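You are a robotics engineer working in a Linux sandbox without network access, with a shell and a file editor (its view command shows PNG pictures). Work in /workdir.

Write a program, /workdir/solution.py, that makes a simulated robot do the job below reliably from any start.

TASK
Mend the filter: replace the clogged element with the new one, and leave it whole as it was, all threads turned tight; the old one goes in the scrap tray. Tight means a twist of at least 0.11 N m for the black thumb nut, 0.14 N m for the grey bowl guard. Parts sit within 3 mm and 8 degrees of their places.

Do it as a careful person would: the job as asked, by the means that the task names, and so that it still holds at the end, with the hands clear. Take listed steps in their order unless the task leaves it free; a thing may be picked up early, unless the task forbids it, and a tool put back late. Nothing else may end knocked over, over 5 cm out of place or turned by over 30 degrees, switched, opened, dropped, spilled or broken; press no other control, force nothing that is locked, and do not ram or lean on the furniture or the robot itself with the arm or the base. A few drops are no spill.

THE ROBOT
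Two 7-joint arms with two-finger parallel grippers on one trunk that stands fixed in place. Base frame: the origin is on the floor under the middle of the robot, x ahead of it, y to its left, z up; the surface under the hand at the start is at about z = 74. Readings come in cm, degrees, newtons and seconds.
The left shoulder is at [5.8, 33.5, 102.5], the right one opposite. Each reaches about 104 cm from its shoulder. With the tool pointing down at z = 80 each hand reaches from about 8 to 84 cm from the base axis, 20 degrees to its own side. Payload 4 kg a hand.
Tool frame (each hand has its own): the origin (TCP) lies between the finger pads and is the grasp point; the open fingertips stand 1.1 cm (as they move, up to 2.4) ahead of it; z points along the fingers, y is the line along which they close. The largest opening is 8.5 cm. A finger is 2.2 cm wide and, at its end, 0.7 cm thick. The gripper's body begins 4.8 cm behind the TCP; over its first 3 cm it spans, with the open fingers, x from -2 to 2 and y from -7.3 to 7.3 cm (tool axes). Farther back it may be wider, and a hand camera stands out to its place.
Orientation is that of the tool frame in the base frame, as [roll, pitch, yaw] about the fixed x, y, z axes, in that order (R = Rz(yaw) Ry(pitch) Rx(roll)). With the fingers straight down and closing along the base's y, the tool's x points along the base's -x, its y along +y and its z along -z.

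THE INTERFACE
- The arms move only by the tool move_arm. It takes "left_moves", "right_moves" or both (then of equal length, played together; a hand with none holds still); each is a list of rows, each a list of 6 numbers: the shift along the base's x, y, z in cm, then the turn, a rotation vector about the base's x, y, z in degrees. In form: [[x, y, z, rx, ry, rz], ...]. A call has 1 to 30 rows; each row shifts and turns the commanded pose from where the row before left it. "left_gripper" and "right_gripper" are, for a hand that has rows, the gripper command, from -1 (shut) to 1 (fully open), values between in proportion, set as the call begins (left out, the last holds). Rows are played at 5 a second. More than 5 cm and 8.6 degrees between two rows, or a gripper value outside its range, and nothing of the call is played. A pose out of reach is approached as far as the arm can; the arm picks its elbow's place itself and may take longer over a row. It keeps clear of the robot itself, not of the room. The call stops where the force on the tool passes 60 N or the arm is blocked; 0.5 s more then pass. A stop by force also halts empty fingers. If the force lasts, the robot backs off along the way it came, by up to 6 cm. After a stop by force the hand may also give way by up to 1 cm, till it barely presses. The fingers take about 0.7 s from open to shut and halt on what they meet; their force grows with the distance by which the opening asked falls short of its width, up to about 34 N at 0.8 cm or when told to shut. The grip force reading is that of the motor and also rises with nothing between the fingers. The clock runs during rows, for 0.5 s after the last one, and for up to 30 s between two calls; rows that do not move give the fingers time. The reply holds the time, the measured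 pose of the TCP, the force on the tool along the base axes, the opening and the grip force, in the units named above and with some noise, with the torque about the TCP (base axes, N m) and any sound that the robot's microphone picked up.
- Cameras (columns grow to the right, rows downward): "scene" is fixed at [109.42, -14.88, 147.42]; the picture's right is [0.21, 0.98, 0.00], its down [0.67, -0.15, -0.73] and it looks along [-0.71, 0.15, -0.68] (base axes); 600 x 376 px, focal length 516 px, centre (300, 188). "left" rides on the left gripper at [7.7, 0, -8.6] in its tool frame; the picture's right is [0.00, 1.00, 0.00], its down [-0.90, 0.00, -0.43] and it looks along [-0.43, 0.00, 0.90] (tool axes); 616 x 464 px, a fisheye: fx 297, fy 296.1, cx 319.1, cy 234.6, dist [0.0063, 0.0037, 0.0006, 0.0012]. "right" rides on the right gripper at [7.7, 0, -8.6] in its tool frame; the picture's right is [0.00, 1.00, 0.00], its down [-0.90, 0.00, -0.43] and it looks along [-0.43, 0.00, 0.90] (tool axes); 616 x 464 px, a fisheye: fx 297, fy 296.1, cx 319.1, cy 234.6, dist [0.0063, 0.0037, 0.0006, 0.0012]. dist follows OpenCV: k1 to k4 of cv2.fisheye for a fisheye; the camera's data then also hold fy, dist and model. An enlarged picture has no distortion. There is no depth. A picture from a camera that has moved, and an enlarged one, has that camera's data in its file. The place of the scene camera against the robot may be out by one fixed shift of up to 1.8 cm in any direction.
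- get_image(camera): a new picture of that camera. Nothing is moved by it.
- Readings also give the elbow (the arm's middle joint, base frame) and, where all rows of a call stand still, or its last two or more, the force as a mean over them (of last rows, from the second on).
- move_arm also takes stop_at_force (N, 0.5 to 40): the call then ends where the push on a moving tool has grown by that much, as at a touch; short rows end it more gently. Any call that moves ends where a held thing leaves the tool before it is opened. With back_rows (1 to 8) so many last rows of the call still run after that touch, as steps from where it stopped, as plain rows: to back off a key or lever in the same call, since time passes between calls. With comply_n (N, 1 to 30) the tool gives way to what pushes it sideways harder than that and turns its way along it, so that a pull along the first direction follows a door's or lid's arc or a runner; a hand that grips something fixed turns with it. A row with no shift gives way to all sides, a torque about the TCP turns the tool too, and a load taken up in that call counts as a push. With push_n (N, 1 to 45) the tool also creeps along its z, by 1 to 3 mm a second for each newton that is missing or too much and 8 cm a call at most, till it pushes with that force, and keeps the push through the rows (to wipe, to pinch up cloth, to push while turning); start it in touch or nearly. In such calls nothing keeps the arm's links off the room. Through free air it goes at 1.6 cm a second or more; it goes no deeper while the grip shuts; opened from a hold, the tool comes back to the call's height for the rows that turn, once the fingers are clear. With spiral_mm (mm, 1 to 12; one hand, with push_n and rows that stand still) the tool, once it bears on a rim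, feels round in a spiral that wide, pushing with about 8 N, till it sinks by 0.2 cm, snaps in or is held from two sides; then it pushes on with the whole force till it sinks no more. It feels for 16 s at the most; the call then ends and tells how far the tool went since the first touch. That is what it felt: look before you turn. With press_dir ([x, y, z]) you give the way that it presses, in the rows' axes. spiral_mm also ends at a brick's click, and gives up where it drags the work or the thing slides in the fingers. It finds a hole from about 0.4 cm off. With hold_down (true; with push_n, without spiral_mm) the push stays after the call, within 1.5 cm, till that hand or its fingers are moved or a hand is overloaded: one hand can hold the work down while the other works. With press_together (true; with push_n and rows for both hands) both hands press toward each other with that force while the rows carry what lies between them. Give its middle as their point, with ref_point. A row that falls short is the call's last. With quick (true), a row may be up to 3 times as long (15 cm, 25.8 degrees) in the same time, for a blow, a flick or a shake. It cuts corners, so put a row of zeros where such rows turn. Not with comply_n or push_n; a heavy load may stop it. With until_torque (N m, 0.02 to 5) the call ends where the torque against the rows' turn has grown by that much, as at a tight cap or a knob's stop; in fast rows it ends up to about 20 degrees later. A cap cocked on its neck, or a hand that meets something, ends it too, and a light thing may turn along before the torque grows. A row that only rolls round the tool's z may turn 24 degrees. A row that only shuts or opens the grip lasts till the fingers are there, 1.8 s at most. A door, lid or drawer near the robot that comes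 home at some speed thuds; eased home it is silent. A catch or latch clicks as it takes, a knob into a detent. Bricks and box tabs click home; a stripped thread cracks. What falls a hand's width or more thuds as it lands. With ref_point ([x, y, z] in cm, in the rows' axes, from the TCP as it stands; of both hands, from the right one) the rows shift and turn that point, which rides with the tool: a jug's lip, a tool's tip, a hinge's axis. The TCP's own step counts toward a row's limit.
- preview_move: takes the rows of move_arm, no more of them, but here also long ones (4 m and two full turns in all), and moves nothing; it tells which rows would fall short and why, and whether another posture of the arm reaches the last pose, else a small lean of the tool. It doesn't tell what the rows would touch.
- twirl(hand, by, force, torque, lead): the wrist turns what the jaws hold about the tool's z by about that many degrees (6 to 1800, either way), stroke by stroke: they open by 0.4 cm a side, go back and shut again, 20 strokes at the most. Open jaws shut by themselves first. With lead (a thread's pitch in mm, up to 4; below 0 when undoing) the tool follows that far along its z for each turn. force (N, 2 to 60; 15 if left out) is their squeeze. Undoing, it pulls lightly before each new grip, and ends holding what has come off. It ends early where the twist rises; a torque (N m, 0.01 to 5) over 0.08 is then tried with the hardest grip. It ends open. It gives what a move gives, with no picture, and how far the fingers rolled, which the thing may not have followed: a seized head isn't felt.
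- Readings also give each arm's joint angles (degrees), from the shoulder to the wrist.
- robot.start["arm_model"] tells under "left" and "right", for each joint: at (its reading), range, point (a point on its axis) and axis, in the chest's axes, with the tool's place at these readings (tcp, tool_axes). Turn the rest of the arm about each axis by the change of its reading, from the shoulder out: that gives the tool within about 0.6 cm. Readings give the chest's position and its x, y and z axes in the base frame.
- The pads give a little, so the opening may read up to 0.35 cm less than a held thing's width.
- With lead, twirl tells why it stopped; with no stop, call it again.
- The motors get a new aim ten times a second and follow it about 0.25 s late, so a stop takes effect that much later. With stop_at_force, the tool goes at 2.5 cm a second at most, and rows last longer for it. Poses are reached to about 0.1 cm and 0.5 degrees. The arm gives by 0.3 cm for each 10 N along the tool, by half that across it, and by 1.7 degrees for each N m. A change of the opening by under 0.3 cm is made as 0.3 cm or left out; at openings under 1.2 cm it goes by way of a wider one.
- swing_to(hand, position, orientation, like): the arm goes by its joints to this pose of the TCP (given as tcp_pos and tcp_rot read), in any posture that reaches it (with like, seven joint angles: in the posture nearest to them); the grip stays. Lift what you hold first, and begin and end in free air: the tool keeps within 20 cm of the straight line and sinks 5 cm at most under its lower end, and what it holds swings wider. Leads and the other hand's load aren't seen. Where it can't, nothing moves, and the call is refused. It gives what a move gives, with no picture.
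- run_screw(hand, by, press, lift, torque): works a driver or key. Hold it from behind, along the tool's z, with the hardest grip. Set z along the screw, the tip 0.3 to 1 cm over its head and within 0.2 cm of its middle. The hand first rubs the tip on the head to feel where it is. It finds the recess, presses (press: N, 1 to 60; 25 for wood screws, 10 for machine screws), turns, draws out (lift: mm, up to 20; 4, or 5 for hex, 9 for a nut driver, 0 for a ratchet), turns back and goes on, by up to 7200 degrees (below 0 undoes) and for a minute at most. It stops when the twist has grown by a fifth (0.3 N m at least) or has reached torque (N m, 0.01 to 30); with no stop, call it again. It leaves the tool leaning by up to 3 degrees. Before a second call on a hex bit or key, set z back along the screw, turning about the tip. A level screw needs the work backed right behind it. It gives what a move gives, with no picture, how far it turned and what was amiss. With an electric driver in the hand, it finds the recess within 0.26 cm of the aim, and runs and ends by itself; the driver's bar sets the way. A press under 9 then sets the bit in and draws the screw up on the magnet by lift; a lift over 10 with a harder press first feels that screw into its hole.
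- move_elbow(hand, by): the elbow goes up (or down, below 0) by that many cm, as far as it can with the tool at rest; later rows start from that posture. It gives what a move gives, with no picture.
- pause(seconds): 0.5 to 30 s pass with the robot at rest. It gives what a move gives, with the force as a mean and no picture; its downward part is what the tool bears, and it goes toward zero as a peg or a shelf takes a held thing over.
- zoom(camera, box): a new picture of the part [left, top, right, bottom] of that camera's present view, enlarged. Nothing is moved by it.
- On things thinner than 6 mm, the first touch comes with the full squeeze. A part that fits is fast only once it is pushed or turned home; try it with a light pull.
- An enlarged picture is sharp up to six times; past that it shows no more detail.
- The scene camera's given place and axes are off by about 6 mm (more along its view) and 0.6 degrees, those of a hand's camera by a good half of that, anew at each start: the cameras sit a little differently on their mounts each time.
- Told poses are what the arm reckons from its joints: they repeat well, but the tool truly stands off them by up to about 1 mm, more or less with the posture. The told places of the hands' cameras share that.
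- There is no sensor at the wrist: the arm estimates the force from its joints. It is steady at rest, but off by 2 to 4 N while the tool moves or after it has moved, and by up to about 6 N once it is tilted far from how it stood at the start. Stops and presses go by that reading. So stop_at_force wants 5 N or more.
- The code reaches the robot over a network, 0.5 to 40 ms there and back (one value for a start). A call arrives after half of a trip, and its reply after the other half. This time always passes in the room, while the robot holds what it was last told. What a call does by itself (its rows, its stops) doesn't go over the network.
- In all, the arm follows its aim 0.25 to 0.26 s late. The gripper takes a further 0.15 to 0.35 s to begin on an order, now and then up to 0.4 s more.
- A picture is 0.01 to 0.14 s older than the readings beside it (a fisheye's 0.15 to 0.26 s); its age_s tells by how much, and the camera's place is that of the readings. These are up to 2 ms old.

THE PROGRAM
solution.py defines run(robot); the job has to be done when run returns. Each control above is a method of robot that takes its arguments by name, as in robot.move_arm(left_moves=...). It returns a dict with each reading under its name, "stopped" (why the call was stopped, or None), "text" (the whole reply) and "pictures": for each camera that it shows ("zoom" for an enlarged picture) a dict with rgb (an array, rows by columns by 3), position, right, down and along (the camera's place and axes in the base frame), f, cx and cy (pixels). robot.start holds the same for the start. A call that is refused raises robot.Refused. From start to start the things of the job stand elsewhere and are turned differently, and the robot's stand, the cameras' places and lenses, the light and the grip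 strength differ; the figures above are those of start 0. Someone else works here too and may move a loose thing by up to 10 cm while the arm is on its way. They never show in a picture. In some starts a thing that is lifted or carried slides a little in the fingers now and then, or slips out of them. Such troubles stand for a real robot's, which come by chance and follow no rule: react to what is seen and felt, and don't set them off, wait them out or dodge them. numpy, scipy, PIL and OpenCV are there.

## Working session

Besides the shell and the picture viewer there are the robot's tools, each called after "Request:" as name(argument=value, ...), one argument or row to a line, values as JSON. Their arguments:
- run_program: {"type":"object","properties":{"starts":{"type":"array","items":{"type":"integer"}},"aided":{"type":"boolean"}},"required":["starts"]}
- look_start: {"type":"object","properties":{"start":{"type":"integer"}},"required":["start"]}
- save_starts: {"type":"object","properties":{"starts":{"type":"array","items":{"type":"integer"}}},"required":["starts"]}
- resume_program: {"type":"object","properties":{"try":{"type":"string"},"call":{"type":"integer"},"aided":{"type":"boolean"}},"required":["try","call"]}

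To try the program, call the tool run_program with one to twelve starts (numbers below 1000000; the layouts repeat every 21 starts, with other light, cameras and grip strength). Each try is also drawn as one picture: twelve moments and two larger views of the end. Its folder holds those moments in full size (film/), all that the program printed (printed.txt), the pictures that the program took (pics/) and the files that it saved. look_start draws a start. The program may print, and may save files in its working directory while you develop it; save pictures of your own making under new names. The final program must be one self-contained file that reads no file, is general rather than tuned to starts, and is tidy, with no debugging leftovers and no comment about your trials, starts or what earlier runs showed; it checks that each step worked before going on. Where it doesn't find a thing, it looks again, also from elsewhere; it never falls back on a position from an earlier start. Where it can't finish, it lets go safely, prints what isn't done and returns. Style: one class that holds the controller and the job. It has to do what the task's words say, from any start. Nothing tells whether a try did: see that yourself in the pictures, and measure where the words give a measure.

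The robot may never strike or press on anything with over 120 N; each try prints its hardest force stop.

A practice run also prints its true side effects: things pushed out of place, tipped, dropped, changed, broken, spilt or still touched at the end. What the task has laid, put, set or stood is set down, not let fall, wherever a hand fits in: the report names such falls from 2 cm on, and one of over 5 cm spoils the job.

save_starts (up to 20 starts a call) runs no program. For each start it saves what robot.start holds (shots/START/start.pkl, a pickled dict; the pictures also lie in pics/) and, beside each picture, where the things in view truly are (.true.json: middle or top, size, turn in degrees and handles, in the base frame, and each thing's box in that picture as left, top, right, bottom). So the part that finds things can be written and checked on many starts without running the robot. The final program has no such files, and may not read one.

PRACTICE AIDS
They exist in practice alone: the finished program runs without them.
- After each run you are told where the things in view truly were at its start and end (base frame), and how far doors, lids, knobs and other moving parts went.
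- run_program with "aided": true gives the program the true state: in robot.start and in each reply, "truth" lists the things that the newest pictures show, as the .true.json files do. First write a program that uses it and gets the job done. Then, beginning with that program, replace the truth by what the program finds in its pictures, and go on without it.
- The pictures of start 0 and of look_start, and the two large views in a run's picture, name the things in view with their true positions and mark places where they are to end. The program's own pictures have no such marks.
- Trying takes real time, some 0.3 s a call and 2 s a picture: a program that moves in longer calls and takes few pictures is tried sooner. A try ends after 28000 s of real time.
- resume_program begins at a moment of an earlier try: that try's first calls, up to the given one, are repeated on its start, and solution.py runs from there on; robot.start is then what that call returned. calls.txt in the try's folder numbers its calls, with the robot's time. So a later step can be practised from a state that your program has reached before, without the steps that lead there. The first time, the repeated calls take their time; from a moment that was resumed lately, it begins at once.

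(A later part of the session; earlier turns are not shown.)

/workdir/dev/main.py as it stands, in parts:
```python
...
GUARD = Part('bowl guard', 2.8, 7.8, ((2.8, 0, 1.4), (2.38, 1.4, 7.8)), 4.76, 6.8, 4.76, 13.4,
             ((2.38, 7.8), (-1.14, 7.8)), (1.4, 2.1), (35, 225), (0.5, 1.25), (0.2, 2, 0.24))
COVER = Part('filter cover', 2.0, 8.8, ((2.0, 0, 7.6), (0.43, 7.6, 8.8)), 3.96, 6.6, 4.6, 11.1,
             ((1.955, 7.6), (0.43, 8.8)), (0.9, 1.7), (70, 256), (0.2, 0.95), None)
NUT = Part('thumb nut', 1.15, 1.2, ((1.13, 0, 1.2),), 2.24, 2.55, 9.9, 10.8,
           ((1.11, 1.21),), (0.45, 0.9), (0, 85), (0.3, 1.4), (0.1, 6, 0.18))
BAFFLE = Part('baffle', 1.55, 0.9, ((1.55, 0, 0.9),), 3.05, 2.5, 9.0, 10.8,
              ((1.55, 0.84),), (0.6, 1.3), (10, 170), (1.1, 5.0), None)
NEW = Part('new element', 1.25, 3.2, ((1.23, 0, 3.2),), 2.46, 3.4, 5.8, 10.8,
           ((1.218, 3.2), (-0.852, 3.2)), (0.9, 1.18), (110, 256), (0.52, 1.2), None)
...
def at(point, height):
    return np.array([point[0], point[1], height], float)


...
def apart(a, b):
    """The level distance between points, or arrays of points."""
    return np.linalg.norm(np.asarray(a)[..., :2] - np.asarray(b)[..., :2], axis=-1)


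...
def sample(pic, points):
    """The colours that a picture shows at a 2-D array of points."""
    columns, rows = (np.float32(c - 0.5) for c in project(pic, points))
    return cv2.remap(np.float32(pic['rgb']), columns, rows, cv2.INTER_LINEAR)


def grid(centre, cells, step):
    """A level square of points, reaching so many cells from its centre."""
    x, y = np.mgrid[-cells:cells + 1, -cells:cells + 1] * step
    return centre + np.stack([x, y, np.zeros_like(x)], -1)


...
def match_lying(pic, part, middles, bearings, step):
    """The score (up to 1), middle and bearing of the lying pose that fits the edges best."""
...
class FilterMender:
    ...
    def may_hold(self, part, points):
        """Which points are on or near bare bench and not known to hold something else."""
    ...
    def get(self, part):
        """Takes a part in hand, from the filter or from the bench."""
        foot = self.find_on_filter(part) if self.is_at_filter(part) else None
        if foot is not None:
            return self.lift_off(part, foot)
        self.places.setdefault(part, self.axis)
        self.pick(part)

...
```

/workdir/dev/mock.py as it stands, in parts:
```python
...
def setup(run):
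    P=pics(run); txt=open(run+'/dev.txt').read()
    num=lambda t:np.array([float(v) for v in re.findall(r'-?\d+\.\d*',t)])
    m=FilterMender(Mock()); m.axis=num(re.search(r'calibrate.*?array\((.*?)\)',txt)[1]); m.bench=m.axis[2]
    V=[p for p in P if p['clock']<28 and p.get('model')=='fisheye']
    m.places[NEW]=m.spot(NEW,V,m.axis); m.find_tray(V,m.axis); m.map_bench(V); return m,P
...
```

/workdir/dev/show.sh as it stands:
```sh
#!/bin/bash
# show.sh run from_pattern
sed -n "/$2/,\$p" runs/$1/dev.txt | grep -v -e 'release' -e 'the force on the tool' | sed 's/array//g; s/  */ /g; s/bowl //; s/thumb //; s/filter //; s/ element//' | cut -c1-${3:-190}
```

View /workdir/pics/m.png

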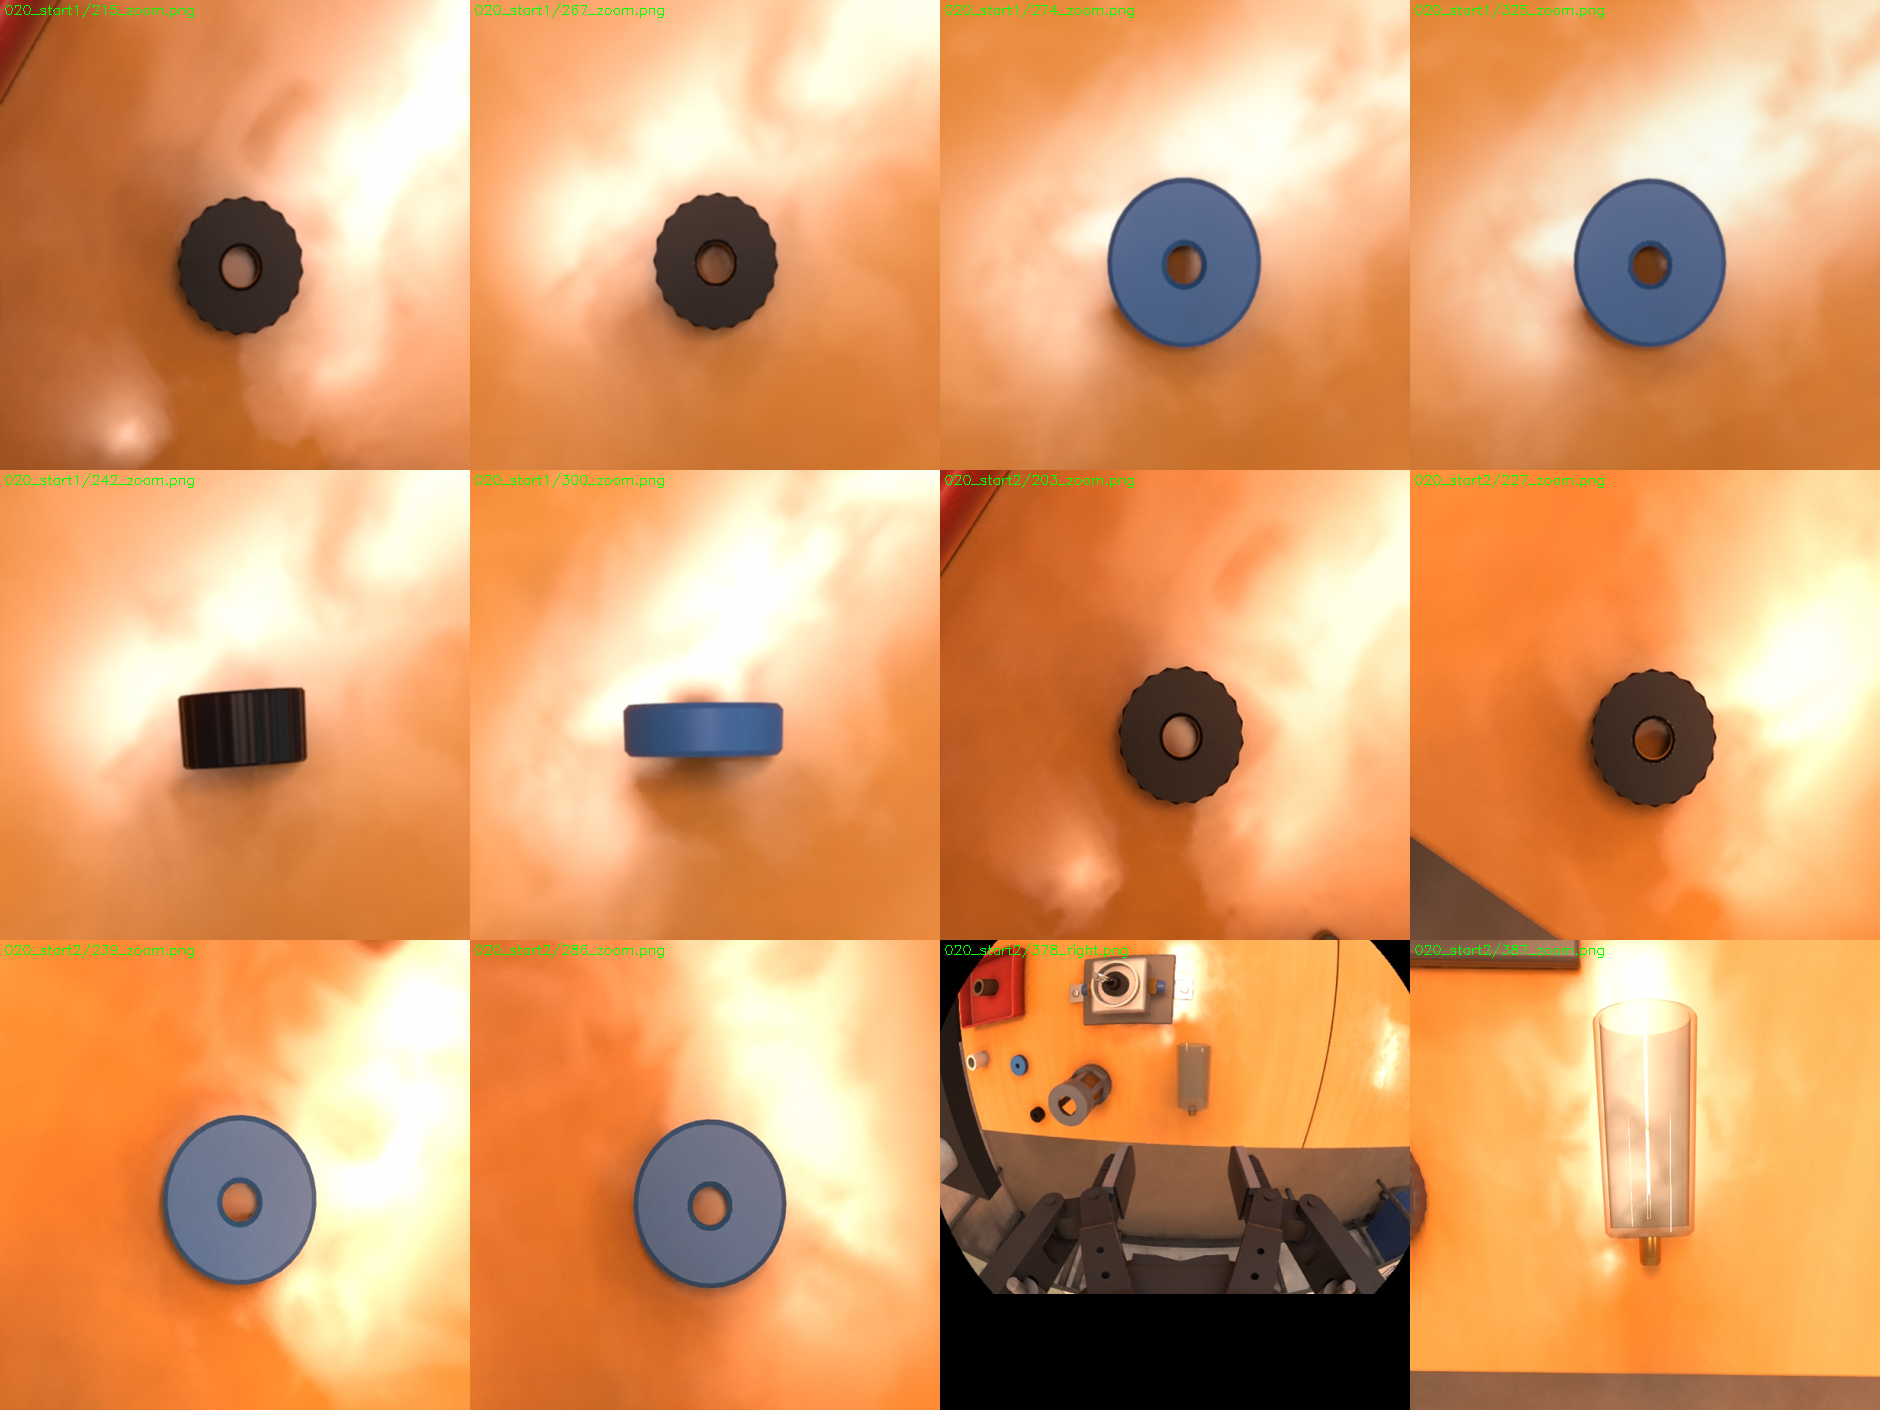

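```bash
cd /workdir; dev/show.sh 020_start17 "=== LAY" 200 | grep -v " spot" | head -75; echo; dev/show.sh 020_start7 "=== LAY" 200 | grep -v " spot" | head -70
```

```text
 296.0 === LAY nut
 303.9 inspect nut [ 72.21 -32.09 74.04] -> [ 72.13 -32.1 74.82 0. 0. 1. ] (([0.55, 0.86]), [([72.3, -32.0, 74.6], 0, -3.0)]) 
 314.4 take_hold nut [ 72.96 -32.9 74.82] 60 -> None (([-0.28, 0. , 2.49]), 2.24, 24.9) 
 327.4 sink [ 72.25 -31.9 74.04] 76.24 60 -> 0.64 [-43 92 -67 50 12 65 98] 
 329.9 turn_over nut [ 72.13 -32.1 74.82] [0. 0. 1.] -> None [-44 88 -68 52 11 65 95] 
 341.2 inspect nut [ 72.66 -29.74 74.04] -> [ 72.62 -29.75 74.8 0. 0. 1. ] (([0.53, 0.86]), [([72.8, -29.6, 74.6], 0, -48.0)]) 
 348.9 inspect nut [ 72.62 -29.63 74.04] -> [ 72.62 -29.76 74.8 0. 0. 1. ] (([0.58, 0.85]), [([72.8, -29.6, 74.6], 0, -48.0)]) 
 348.9 stand_up nut -> None cpu 3
 348.9 === LAY baffle
 358.7 inspect baffle [46.1 -5.6 74.04] -> [46.08 -5.64 74.32 0. 0. 1. ] (([0.53, 0.96]), [([46.2, -5.5, 74.4], 0, -42.0)]) 
 368.6 take_hold baffle [45.79 -7.17 74.32] 60 -> None (([-0.55, 0. , 3.2 ]), 3.08, 25.1) 
 382.9 sink [46.25 -5.4 74.04] -10.49 60 -> 0.03 [ 43 71 -37 121 108 96 -175] 
 385.4 turn_over baffle [46.08 -5.64 74.32] [0. 0. 1.] -> None [ 42 64 -40 123 104 94 -171] 
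 395.6 inspect baffle [45.73 -5.89 75.59] -> [45.84 -5.92 75.59 -0.99 0.16 0. ] (([0.88, 0. ]), [([45.9, -6.0, 75.6], 90, -101.0)]) 
 395.6 FLIP 0.9995065603657315
 404.4 take_hold baffle [45.84 -5.92 74.04] 0 -> None (([-0.25, 0. , 2.54]), 3.08, 24.9) 
 412.3 sink [46.25 -5.4 74.04] -55.49 0 -> -0.04 [ 2 60 -56 96 58 57 -135] 
 414.9 turn_over baffle [45.84 -5.92 75.59] [ 0.99 -0.16 -0. ] -> None [ 1 56 -59 95 54 62 -133] 
 421.3 inspect baffle [46.27 -5.4 75.59] -> [46.35 -5.32 75.59 0.53 -0.85 0. ] (([0.88, 0. ]), [([46.3, -5.4, 75.6], 90, -147.0)]) 
 429.1 take_hold baffle [46.35 -5.32 74.04] 0 -> None (([-0.33, -0. , 2.57]), 3.08, 24.3) 
 432.1 sink [46.25 -5.4 74.04] -55.49 0 -> -0.02 [ 2 60 -56 96 58 57 -136] 
 434.7 turn_over baffle [46.35 -5.32 75.59] [ 0.53 -0.85 0. ] -> None [ 1 55 -58 94 53 61 -132] 
 440.9 inspect baffle [46.18 -5.48 75.59] -> [46.18 -5.59 75.59 -0.6 0.8 0. ] (([0.9, 0. ]), [([46.2, -5.6, 75.6], 90, -145.0)]) 
 447.1 inspect baffle [46.19 -5.46 75.59] -> [46.19 -5.5 75.59 -0.6 0.8 0. ] (([0.88, 0. ]), [([46.2, -5.6, 75.6], 90, -145.0)]) 
 461.3 take_hold baffle [46.46 -5.86 75.59] 60 -> None (([-0.63, 0. , 1.79]), 3.04, 24.8) 
 475.1 sink [46.25 -5.4 74.04] -10.49 60 -> 0.65 [ 44 68 -33 121 108 90 -175] 
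 477.5 turn_over baffle [46.19 -5.5 75.59] [-0.6 0.8 0. ] -> None [ 43 61 -35 123 105 89 -170] 
 486.9 inspect baffle [46.14 -5.54 74.04] -> [46.04 -5.46 74.26 0. 0. 1. ] (([0.5 , 0.95]), [([46.1, -5.6, 74.4], 0, 8.0)]) 
 486.9 stand_up baffle -> None cpu 4
 486.9 === LAY new
 495.5 inspect new [68.63 -8.42 74.04] -> [68.63 -8.37 75.37 0. 0. 1. ] (([0.46, 0.84]), [([68.7, -8.4, 75.6], 0, 23.0)]) 
 508.4 take_hold new [69.09 -9.53 75.37] 60 -> None (([-0.82, 0. , 2.14]), 2.49, 25.1) 
 521.0 sink [ 68.25 -36.9 74.04] 86.75 60 -> 0.34 [-42 102 -95 37 41 89 96] 
 523.4 turn_over new [68.63 -8.37 75.37] [0. 0. 1.] -> None [-44 97 -95 40 39 89 91] 
 534.6 inspect new [ 66.06 -37.32 75.29] -> [ 65.99 -37.32 75.29 0.07 1. 0. ] (([0.87, 0. ]), [([66.1, -37.1, 75.3], 90, 176.0)]) 
 541.0 inspect new [ 66.09 -37.42 75.29] -> [ 65.98 -37.23 75.29 0.07 1. 0. ] (([0.88, 0. ]), [([66.1, -37.1, 75.3], 90, 176.0)]) 
 550.2 take_hold new [ 65.87 -38.83 75.29] 60 -> None (([-1.8 , -0. , 2.26]), 2.43, 24.7) 
 560.5 sink [ 68.25 -36.9 74.04] 86.75 60 -> 0.08 [-43 101 -95 38 40 88 95] 
 563.0 turn_over new [ 65.98 -37.23 75.29] [0.07 1. 0. ] -> None [-44 97 -95 41 38 88 91] 
 574.2 inspect new [ 68.32 -37.26 74.04] -> [ 68.22 -37.16 75.29 0. 0. 1. ] (([0.28, 0.82]), [([68.3, -37.1, 75.6], 180, -105.0)]) 
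 574.2 stand_up new -> None cpu 4
 574.2 === LAY cover
 582.8 inspect cover [57.74 -4.49 74.04] -> [57.73 -4.54 78.47 0. 0. 1. ] (([0.41, 0.85]), [([57.8, -4.4, 78.4], 0, -52.0)]) 
 593.2 take_hold cover [57.69 -6.54 78.47] 60 -> None (([-0.84, -0. , 3.47]), 3.95, 25.0) 
 606.1 sink [60.75 -2.9 74.04] -16.1 60 -> -0.12 [ 47 63 -11 100 103 65 -158] 
 608.9 turn_over cover [57.73 -4.54 78.47] [0. 0. 1.] -> None [ 45 49 -14 102 95 64 -145] 
 618.2 inspect cover [ 71.41 -22.21 74.04] -> None (([0.44, 0. ]), [([60.3, -5.3, 76.0], 90, 74.0)]) 
 620.7 inspect cover [60.11 -5.2 76.04] -> [60.18 -5.24 76.04 -0.97 0.26 0. ] (([0.78, 0. ]), [([60.3, -5.3, 76.0], 90, 74.0)]) 
 627.7 inspect cover [45.05 -9.83 76.04] -> None (([0.28, 0. ]), [([60.3, -5.3, 76.0], 90, 74.0)]) 
 633.8 inspect cover [ 65.1 -14.48 74.04] -> [ 65.82 -14.82 77.58 0. 0. 1. ] (([0.41, 0.81]), [([60.3, -5.3, 76.0], 90, 74.0)]) 
 633.8 stand_up cover -> None cpu 3
 633.8 === LAY guard
 640.5 inspect guard [ 52.7 -14.76 74.04] -> [ 52.71 -14.64 77.56 0. 0. 1. ] (([0.3 , 0.89]), [([52.6, -14.7, 77.9], 0, -18.0)]) 
 651.7 take_hold guard [ 51.68 -12.04 77.56] 60 -> None (([-1.26, -0. , 4.48]), 4.77, 24.9) 
 663.3 sink [ 52.75 -14.9 74.04] -38.63 60 -> -0.23 [ 48 62 -13 106 82 73 -167] 
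 666.1 turn_over guard [ 52.71 -14.64 77.56] [0. 0. 1.] -> None [ 47 49 -15 108 77 75 -157] 
 674.7 inspect guard [ 64.75 -15.44 74.04] -> [ 65.71 -14.84 77.61 0. 0. 1. ] (([0.53, 0.75]), [([52.1, -15.0, 76.6], 93, 55.0)]) 
 680.9 inspect guard [ 66.31 -15.32 74.04] -> [ 65.81 -14.84 78.02 0. 0. 1. ] (([0.48, 0.74]), [([52.1, -15.0, 76.6], 93, 55.0)]) 
 680.9 stand_up guard -> None 
 688.0 measure new [ 68.34 -36.92 74.04] -> [ 68.34 -37.09 73.98] 
 694.2 take_hold new [ 68.36 -37.12 74.04] 0 -> None (([0.01, 0. , 3.32]), 2.49, 24.6) 
 707.1 sink [ 65.75 -14.9 79.84] 107.05 0 -> 0.01 [ -5 67 -62 59 55 79 61] 
 710.8 measure new [ 65.75 -14.9 80.14] -> [ 65.77 -14.94 79.84] 
 710.8 find_on_new -> [ 65.77 -14.94 79.84] ('gap', ([ 0.02, -0.05, 0. ])) 
 717.7 measure baffle [46.04 -5.7 74.04] -> [46.15 -5.57 73.96] 
 721.2 take_hold baffle [46.14 -5.53 74.04] 0 -> None (([ 0.02, -0. , 2.45]), 3.04, 24.7) 
 730.6 sink [ 65.75 -14.9 83.04] 107.05 0 -> -0.03 [ -4 65 -62 57 54 82 62] 
 734.1 measure baffle [ 65.75 -14.9 83.34] -> [ 65.8 -14.9 82.97] 
 734.1 find_on_baffle -> [ 65.79 -14.86 83.04] ('gap', ([0.04, 0.03, 0. ])) 
 741.7 measure nut [ 72.62 -29.76 74.04] -> [ 72.72 -29.55 74.05] 
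 747.5 take_hold nut [ 72.72 -29.56 74.04] 0 -> None (([0.05, 0. , 2.55]), 2.28, 25.3) 
 755.7 sink [ 65.75 -14.9 84.54] 107.05 0 -> -0.01 [ -4 63 -61 57 52 82 63] 
 759.1 measure nut [ 65.75 -14.9 84.24] -> [ 65.76 -14.88 84.49] 
 759.1 find_on_nut -> [ 65.77 -14.89 84.46] ('gap', ([0.02, 0. , 0.52])) 
 889.1 tighten nut [ 65.77 -14.89 84.46] -> None (([ 65.79, -14.8 , 86.53]), 53.0, 2) 

 288.0 === LAY nut
 297.6 inspect nut [ 70.74 -18.11 74.1 ] -> [ 70.72 -18.19 74.77 0. 0. 1. ] (([0.54, 0.9 ]), [([70.7, -18.2, 74.6], 0, -42.0)]) 
 311.1 take_hold nut [ 70.46 -17.07 74.77] 60 -> None (([-0.22, 0. , 2.66]), 2.27, 29.7) 
 325.0 sink [ 70.78 -18.19 74.1 ] 58.34 60 -> 0.57 [-44 87 -64 90 21 12 72] 
 327.4 turn_over nut [ 70.72 -18.19 74.77] [0. 0. 1.] -> None [-45 82 -65 91 19 14 69] 
 338.2 inspect nut [ 71.02 -18.33 74.1 ] -> [ 70.98 -18.37 75.25 0.53 0.85 0. ] (([0.96, 0. ]), [([71.0, -18.4, 75.2], 90, 149.0)]) 
 338.2 FLIP -0.9999607153555073
 345.2 take_hold nut [ 70.98 -18.37 74.1 ] 0 -> None (([-0.29, -0. , 2.58]), 2.27, 29.5) 
 353.1 sink [ 70.78 -18.19 74.1 ] 103.34 0 -> -0.03 [ 1 68 -34 49 34 69 73] 
 355.6 turn_over nut [ 70.98 -18.37 75.25] [0.53 0.85 0. ] -> None [ 1 65 -35 47 33 74 74] 
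 362.4 inspect nut [ 70.64 -18.08 74.1 ] -> [ 70.75 -18.23 75.25 0.24 -0.97 0. ] (([0.95, 0. ]), [([70.7, -18.2, 75.2], 90, -166.0)]) 
 373.4 take_hold nut [ 70.89 -18.81 75.25] 60 -> None (([-0.76, -0. , 2.02]), 2.27, 29.7) 
 383.6 sink [ 70.78 -18.19 74.1 ] 88.34 60 -> 0.43 [-30 90 -60 51 4 63 101] 
 386.2 turn_over nut [ 70.75 -18.23 75.25] [-0.24 0.97 -0. ] -> None [-31 85 -61 53 3 64 98] 
 397.3 inspect nut [ 70.89 -17.83 74.1 ] -> [ 70.89 -18.03 74.7 0. 0. 1. ] (([0.55, 0.92]), [([70.8, -18.0, 74.6], 180, -129.0)]) 
 397.3 stand_up nut -> None 
 397.3 === LAY baffle
 406.9 inspect baffle [45.24 8.38 74.1 ] -> [45.29 8.28 74.36 0. 0. 1. ] (([0.54, 0.97]), [([45.2, 8.3, 74.4], 0, -57.0)]) 
 418.4 take_hold baffle [46.8 7.93 74.36] 60 -> None (([-0.69, -0. , 3.23]), 3.01, 29.7) 
 434.0 sink [45.28 8.31 74.1 ] 1.84 60 -> -0.15 [ 91 63 21 110 95 40 -173] 
 436.4 turn_over baffle [45.29 8.28 74.36] [0. 0. 1.] -> None [ 90 56 21 112 91 40 -165] 
 446.1 inspect baffle [45.13 8.29 75.65] -> [45.09 8.26 75.65 1. 0.03 0. ] (([0.9, 0. ]), [([45.1, 8.2, 75.5], 90, 91.0)]) 
 446.1 FLIP -0.999967031831351
 454.5 take_hold baffle [44.64 8.24 75.65] 60 -> None (([-0.72, 0. , 1.56]), 3.01, 30.0) 
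 465.9 sink [45.28 8.31 74.1 ] 1.84 60 -> 0.65 [ 90 63 23 109 96 38 -173] 
 468.5 turn_over baffle [45.09 8.26 75.65] [1. 0.03 0. ] -> None [ 90 57 23 111 94 38 -167] 
 478.2 inspect baffle [45.52 8.35 74.1 ] -> [45.5 8.37 74.31 0. 0. 1. ] (([0.54, 0.97]), [([45.5, 8.3, 74.4], 180, 46.0)]) 
 478.2 stand_up baffle -> None 
 478.2 === LAY new
 488.8 inspect new [84.74 -9.45 74.1 ] -> [84.65 -9.42 75.29 0. 0. 1. ] (([0.37, 0.89]), [([84.7, -9.5, 75.6], 0, 119.0)]) 
 488.8 turn_over new [84.65 -9.42 75.29] [0. 0. 1.] RAISED RuntimeError('it is out of reach')
 488.8 FAILED it is out of reach
 490.3 === LAY cover
 497.0 inspect cover [ 60.97 -12.67 74.1 ] -> [ 60.84 -12.69 78.63 0. 0. 1. ] (([0.4 , 0.87]), [([60.8, -12.7, 78.4], 0, -44.0)]) 
 507.2 take_hold cover [ 59.29 -11.43 78.63] 60 -> None (([-0.9 , -0. , 3.47]), 3.99, 29.6) 
 521.9 sink [ 58.78 -11.69 74.1 ] 82.5 60 -> -0.07 [-44 91 -69 92 26 32 80] 
 524.7 turn_over cover [ 60.84 -12.69 78.63] [0. 0. 1.] -> None [-45 79 -75 95 21 35 73] 
 535.8 inspect cover [78.96 -8.17 74.1 ] -> None (([0.35, 0. ]), [([59.0, -11.5, 76.0], 90, -8.0)]) 
 545.8 inspect cover [ 79.2 -11.77 74.1 ] -> None (([0.23, 0. ]), [([59.0, -11.5, 76.0], 90, -8.0)]) 
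 549.0 inspect cover [52.75 1.02 76.1 ] -> None (([0.26, 0.36]), [([59.0, -11.5, 76.0], 90, -8.0)]) 
 557.2 inspect cover [64.2 -1.33 74.1 ] -> [66.21 -0.44 75.32 0. 0. 1. ] (([0.44, 0.78]), [([59.0, -11.5, 76.0], 90, -8.0)]) 
 563.4 inspect cover [65.25 0.4 74.1 ] -> [65.87 -0.83 76.7 0. 0. 1. ] (([0.37, 0.78]), [([59.0, -11.5, 76.0], 90, -8.0)]) 
 563.4 stand_up cover -> None 
 563.4 === LAY guard
 570.4 inspect guard [52.81 -0.66 74.1 ] -> [52.8 -0.81 77.54 0. 0. 1. ] (([0.27, 0.92]), [([52.7, -0.8, 77.9], 0, -26.0)]) 
 581.5 take_hold guard [54.41 -3.1 77.54] 60 -> None (([-1.26, -0. , 4.5 ]), 4.76, 29.8) 
 593.0 sink [52.78 -0.69 74.1 ] 95.1 60 -> -0.28 [-33 91 -71 93 29 32 77] 
 595.8 turn_over guard [52.8 -0.81 77.54] [0. 0. 1.] -> None [-34 81 -76 95 24 36 72] 
 605.3 inspect guard [64.07 0.31 74.1 ] -> [65.66 -0.61 77.72 0. 0. 1. ] (([0.48, 0.73]), [([53.1, -1.1, 76.6], 93, 13.0)]) 
 611.6 inspect guard [65.66 0.11 74.1 ] -> [65.78 -0.64 77.97 0. 0. 1. ] (([0.44, 0.72]), [([53.1, -1.1, 76.6], 93, 13.0)]) 
 611.6 stand_up guard -> None 
 621.8 measure new [84.77 -9.42 74.1 ] -> [84.7 -9.37 74.03] 
 627.6 take_hold new [84.71 -9.37 74.1 ] 28 -> None (([-0.88, -0. , 3.61]), 2.48, 29.3) 
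 631.7 stop [68.19 -2.2 89.79] [-0.4, 0.5, -1.2] 0.0 the held thing left the tool; the comman {'heard': 'thud'}
```

```bash
cd /workdir; cat > dev/t11.py <<'E'
from mock import *
import main
NAMES={'bowl guard':GUARD,'filter cover':COVER,'thumb nut':NUT,'baffle':BAFFLE,'new element':NEW}
def cases(runs,parts,nmax=7):
    for run in runs:
        m,P=setup(run); last={}; cnt={}
        for p in P:
            for t in p.get('truth') or []:
                for n,part in NAMES.items():
                    if n in t['name'] and 'centre' in t: last[part]=t
            for part,t in last.items():
                if part in parts and 60<t['tilt']<120 and p.get('model')=='fisheye' and t in p['truth'] and apart(p['tcp'],t['centre'])<17:
                    cnt[part]=cnt.get(part,0)+1
                    if cnt[part]<=nmax: yield m,p,part,np.array(t['centre'])
if __name__=='__main__':
  def ef(plan,floor):
    gx, gy = np.gradient(cv2.GaussianBlur(np.log(plan + 20), (0, 0), 0.8), axis=(0, 1))
    energy = (gx * gx + gy * gy).sum(-1) + floor ** 2
    return np.dstack([(gx * gx - gy * gy).sum(-1) / energy, (2 * gx * gy).sum(-1) / energy])
  for m,p,part,c in cases(['runs/020_start2','runs/020_start7','runs/020_start17'],[COVER],6):
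    pts=grid(at(p['tcp'],m.bench+part.radius),88,0.25); M=pts[m.may_hold(part,pts)&(apart(pts,m.axis)>5)]; r=[]
    for floor,es,P2,B in ((0.04,0.2,part,180),(0.04,0.2,part,360),(0.02,0.2,part,360),(0.015,0.15,part,360)):
        main.edge_field=lambda pl:ef(pl,floor)
        a=match_lying(p,P2,M[apart(M,c)<1],np.arange(0,B,8),es); b=match_lying(p,P2,M[apart(M,c)>4][::2],np.arange(0,B,8),es)
        r.append('%.2f/%.2f %s'%(a[0],b[0],np.int32(b[1][:2])))
    print(p['file'][-27:],' | '.join(r))
E
python3 dev/t11.py
```

```text
0_start2/pics/518_right.png 0.55/0.51 [ 70 -17] | 0.63/0.54 [ 70 -17] | 0.68/0.56 [ 70 -17] | 0.67/0.58 [ 69 -17]
0_start2/pics/520_right.png 0.35/0.61 [ 59 -17] | 0.58/0.61 [ 59 -17] | 0.66/0.65 [ 59 -17] | 0.65/0.62 [56 11]
0_start2/pics/526_right.png 0.53/0.57 [ 70 -18] | 0.62/0.61 [ 69 -18] | 0.67/0.67 [ 69 -18] | 0.68/0.71 [ 69 -18]
0_start2/pics/538_right.png 0.58/0.53 [ 69 -17] | 0.62/0.53 [ 69 -17] | 0.68/0.58 [ 69 -17] | 0.72/0.59 [ 70 -17]
0_start2/pics/541_right.png 0.34/0.54 [66 11] | 0.62/0.54 [66 11] | 0.69/0.61 [66 11] | 0.74/0.58 [66 11]
0_start2/pics/547_right.png 0.45/0.59 [ 70 -18] | 0.64/0.59 [ 70 -18] | 0.70/0.65 [ 56 -13] | 0.79/0.66 [ 69 -18]
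0_start7/pics/379_right.png 0.45/0.53 [ 65 -25] | 0.60/0.53 [ 65 -25] | 0.66/0.56 [ 67 -28] | 0.70/0.54 [ 67 -28]
0_start7/pics/384_right.png 0.52/0.57 [52  1] | 0.56/0.64 [47  0] | 0.63/0.68 [47  0] | 0.72/0.61 [52  1]
0_start7/pics/392_right.png 0.44/0.54 [ 73 -17] | 0.60/0.66 [ 73 -18] | 0.65/0.68 [ 73 -18] | 0.67/0.62 [ 73 -18]
0_start7/pics/398_right.png 0.60/0.58 [ 64 -15] | 0.78/0.58 [ 64 -15] | 0.86/0.62 [57 12] | 0.87/0.63 [82 -7]
0_start7/pics/404_right.png 0.51/0.59 [58 19] | 0.78/0.59 [58 19] | 0.86/0.65 [58 19] | 0.88/0.65 [58 19]
0_start7/pics/429_right.png 0.51/0.60 [ 63 -12] | 0.65/0.60 [ 63 -12] | 0.74/0.64 [56  8] | 0.73/0.65 [56  8]
_start17/pics/450_right.png 0.56/0.54 [ 50 -15] | 0.56/0.57 [69 -5] | 0.62/0.63 [69 -5] | 0.66/0.62 [45 -7]
_start17/pics/458_right.png 0.55/0.56 [ 44 -10] | 0.55/0.56 [ 44 -10] | 0.62/0.61 [ 44 -10] | 0.58/0.59 [49  7]
_start17/pics/463_right.png 0.53/0.56 [63 11] | 0.53/0.56 [63 11] | 0.59/0.62 [63 11] | 0.61/0.65 [63 11]
_start17/pics/469_right.png 0.50/0.54 [39  4] | 0.52/0.58 [58  1] | 0.55/0.61 [58  1] | 0.62/0.61 [39  4]
_start17/pics/494_right.png 0.59/0.60 [ 56 -30] | 0.59/0.60 [ 56 -30] | 0.65/0.63 [ 56 -30] | 0.72/0.63 [ 56 -30]
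_start17/pics/500_right.png 0.71/0.51 [ 51 -15] | 0.71/0.58 [ 49 -12] | 0.77/0.61 [62  2] | 0.72/0.59 [ 58 -22]
```

```bash
cd /workdir; cat > dev/t12.py <<'E'
from t11 import *
def ef(plan,floor):
    gx, gy = np.gradient(cv2.GaussianBlur(np.log(plan + 20), (0, 0), 0.8), axis=(0, 1))
    energy = (gx * gx + gy * gy).sum(-1) + floor ** 2
    return np.dstack([(gx * gx - gy * gy).sum(-1) / energy, (2 * gx * gy).sum(-1) / energy])
main.edge_field=lambda pl:ef(pl,0.02)
R=['runs/020_start1','runs/020_start2','runs/020_start7','runs/020_start17']
for m,p,part,c in cases(R,[COVER,GUARD,NEW,NUT,BAFFLE],5):
    step=0.25 if part.height>5 else 0.15
    pts=grid(at(p['tcp'],m.bench+part.radius),int(22/step),step); pl=sample(p,pts); o=pl[...,1]-pl[...,2]
    k=int(min(part.radius,part.height/2)*1.2/step)
    o=ndimage.uniform_filter(o,k)/np.percentile(o,85)
    ok=m.may_hold(part,pts)&(apart(pts,m.axis)>3+part.radius); M=pts[ok&(o<0.8)]; t=time.time()
    B=np.arange(0,360 if len(part.body)>1 else 180,2/step)
    near=apart(pts,c)<0.3
    if not (apart(M,c)<1).any(): print(part.name,'masked',o[near].mean()); continue
    a=match_lying(p,part,M[apart(M,c)<1],B,0.15); b=match_lying(p,part,M[apart(M,c)>4],B,0.15)
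    print(p['file'][9:-10],part.name[-6:],'o %.2f  %.2f/%.2f %s %s  n=%d/%d %.1fs'%(o[near].mean(),a[0],b[0],np.int32(b[1][:2]),np.int32(pl[apart(pts,b[1])<0.4].mean(0)),len(M),ok.sum(),time.time()-t),np.int32(pl[near].mean(0)))
E
python3 dev/t12.py
```

```text
start1/pics/238 mb nut o 0.06  0.91/0.85 [ 77 -11] [106  68  51]  n=22732/64393 0.7s [61 38 34]
start1/pics/297 baffle o -0.43  0.84/0.88 [ 66 -22] [52 30 26]  n=27590/71343 0.8s [ 78  82 112]
start2/pics/259 baffle o -0.28  0.89/0.88 [ 54 -19] [162  87  34]  n=34908/59551 0.9s [ 66  78 104]
start2/pics/315 lement o 0.52  0.89/0.70 [ 51 -17] [99 45 13]  n=24468/46558 0.6s [254 216 167]
start2/pics/321 lement o 0.51  0.89/0.71 [ 52 -16] [87 38  9]  n=24522/46565 0.6s [254 201 153]
start2/pics/518  cover o 0.41  0.65/0.60 [ 69 -17] [125  96  81]  n=10057/18035 0.9s [252 236 205]
start2/pics/518  guard o 0.32  0.68/0.64 [ 43 -21] [149  78  32]  n=10689/17650 0.9s [195  97  37]
start2/pics/520  cover o 0.38  0.63/0.62 [56 11] [249 175 128]  n=12261/27006 1.0s [151 108  75]
start2/pics/520  guard o 0.13  0.88/0.70 [74  0] [254 254 241]  n=13176/26574 1.2s [96 51 23]
start2/pics/526  cover o 0.42  0.67/0.69 [ 69 -18] [87 65 54]  n=9663/19803 0.8s [157 109  74]
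start2/pics/526  guard o 0.26  0.86/0.63 [ 76 -11] [254 248 235]  n=10202/19376 0.8s [89 69 59]
start2/pics/538  cover o 0.42  0.71/0.58 [ 69 -17] [128  77  48]  n=9976/17864 0.8s [253 226 191]
start2/pics/538  guard o 0.32  0.69/0.64 [ 44 -21] [123  61  25]  n=10580/17492 0.8s [185  90  33]
start2/pics/541  cover o 0.38  0.72/0.61 [55 11] [254 182 133]  n=12174/26909 1.0s [157 112  78]
start2/pics/541  guard o 0.13  0.86/0.65 [73  0] [254 254 217]  n=13091/26476 1.1s [78 41 20]
start7/pics/241 mb nut o 0.05  0.88/0.90 [70 -5] [217 211 202]  n=20044/64456 0.5s [35 23 19]
start7/pics/260 mb nut o 0.05  0.92/0.90 [85 -9] [72 51 37]  n=24275/64718 0.6s [41 31 27]
start7/pics/318 baffle o -0.52  0.92/0.76 [ 60 -11] [164 108  55]  n=26864/53457 0.7s [ 62  88 128]
start7/pics/379  cover o 0.23  0.69/0.56 [ 65 -26] [54 40 33]  n=10123/22286 0.8s [136 116  97]
start7/pics/384  cover o 0.18  0.71/0.61 [64  4] [65 45 33]  n=11746/22093 0.9s [164 153 142]
start7/pics/392  cover o 0.24  0.66/0.61 [ 73 -18] [65 42 29]  n=11742/22282 0.9s [137 117  98]
start7/pics/398  cover o 0.25  0.85/0.69 [86 -3] [218 181 147]  n=14764/23693 1.2s [138 119  99]
start7/pics/404  cover o 0.36  0.87/0.64 [58 19] [214 125  54]  n=13242/22685 1.1s [150 123  95]
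start7/pics/429  guard o 0.07  0.91/0.61 [56  8] [246 250 253]  n=14361/22260 1.2s [63 35 16]
start7/pics/436  guard o 0.20  0.84/0.59 [50 15] [184  61  48]  n=14085/23366 1.2s [69 62 58]
start7/pics/457  guard o 0.45  0.63/0.61 [54 15] [66 38 25]  n=12952/23637 1.0s [123 112 103]
start7/pics/460  guard o 0.24  0.88/0.72 [54 17] [153  40  30]  n=15243/23637 1.3s [84 77 73]
start7/pics/462  guard o 0.12  0.80/0.57 [ 81 -10] [86 62 49]  n=15273/23640 1.3s [91 55 29]
start7/pics/468 lement o 0.43  0.88/0.68 [ 60 -20] [106  93  89]  n=24813/67724 0.6s [219 202 171]
start7/pics/474 lement o 0.42  0.75/0.71 [59 -8] [161 142 124]  n=22936/68323 0.5s [237 219 185]
start7/pics/489 lement o 0.42  0.86/0.68 [53 -5] [108 102  98]  n=24825/67733 0.6s [230 214 183]
start7/pics/495 lement o 0.43  0.78/0.71 [59 -8] [157 139 123]  n=22984/68296 0.5s [230 213 180]
start7/pics/510 lement o 0.43  0.89/0.68 [ 59 -20] [116 103  99]  n=24886/67754 0.6s [234 219 185]
start17/pics/286 baffle o -0.29  0.92/0.75 [ 52 -16] [84 60 47]  n=25923/56272 0.6s [75 77 99]
start17/pics/306 baffle o -0.28  0.87/0.81 [ 53 -15] [57 28 12]  n=25710/56209 0.6s [ 83  89 110]
start17/pics/323 baffle o -0.29  0.88/0.78 [ 53 -15] [56 26 10]  n=25860/56451 0.7s [ 88  96 119]
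start17/pics/330 baffle o -0.24  0.86/0.79 [ 53 -15] [60 28 10]  n=25794/56310 0.7s [ 82  85 102]
start17/pics/387 lement o 0.39  0.91/0.65 [ 62 -26] [119  66  50]  n=25050/58583 0.6s [222 198 168]
start17/pics/393 lement o 0.39  0.87/0.66 [ 45 -26] [64 48 37]  n=23602/55647 0.6s [231 206 174]
start17/pics/450  cover o 0.29  0.64/0.60 [45 -7] [70 46 34]  n=13632/22705 1.1s [127  99  77]
start17/pics/458  cover o 0.31  0.56/0.57 [69 -6] [229 230 224]  n=14704/23368 1.2s [127  99  76]
start17/pics/463  cover o 0.31  0.60/0.62 [63 11] [77 45 27]  n=12807/23369 1.0s [135 104  79]
start17/pics/469  cover o 0.37  0.60/0.60 [39  4] [124  96  77]  n=13560/23226 1.1s [145 109  79]
start17/pics/494  cover o 0.45  0.70/0.61 [ 52 -14] [47 31 22]  n=13619/23326 1.2s [150 113  80]
start17/pics/494  guard o 0.14  0.87/0.61 [ 57 -19] [203 118  57]  n=14337/22887 1.3s [75 35  9]
start17/pics/500  guard o 0.19  0.68/0.65 [ 73 -17] [230 231 222]  n=15635/24392 1.4s [132  97  80]
start17/pics/529  guard o 0.20  0.75/0.70 [ 59 -27] [221  87  68]  n=10746/19988 1.0s [105  54  20]
start17/pics/653  guard o 0.19  0.69/0.73 [65  4] [149 116  91]  n=10925/24352 1.2s [93 82 74]
start17/pics/655  guard o 0.16  0.91/0.59 [65  5] [136 109  89]  n=14047/24355 1.1s [60 36 20]
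```

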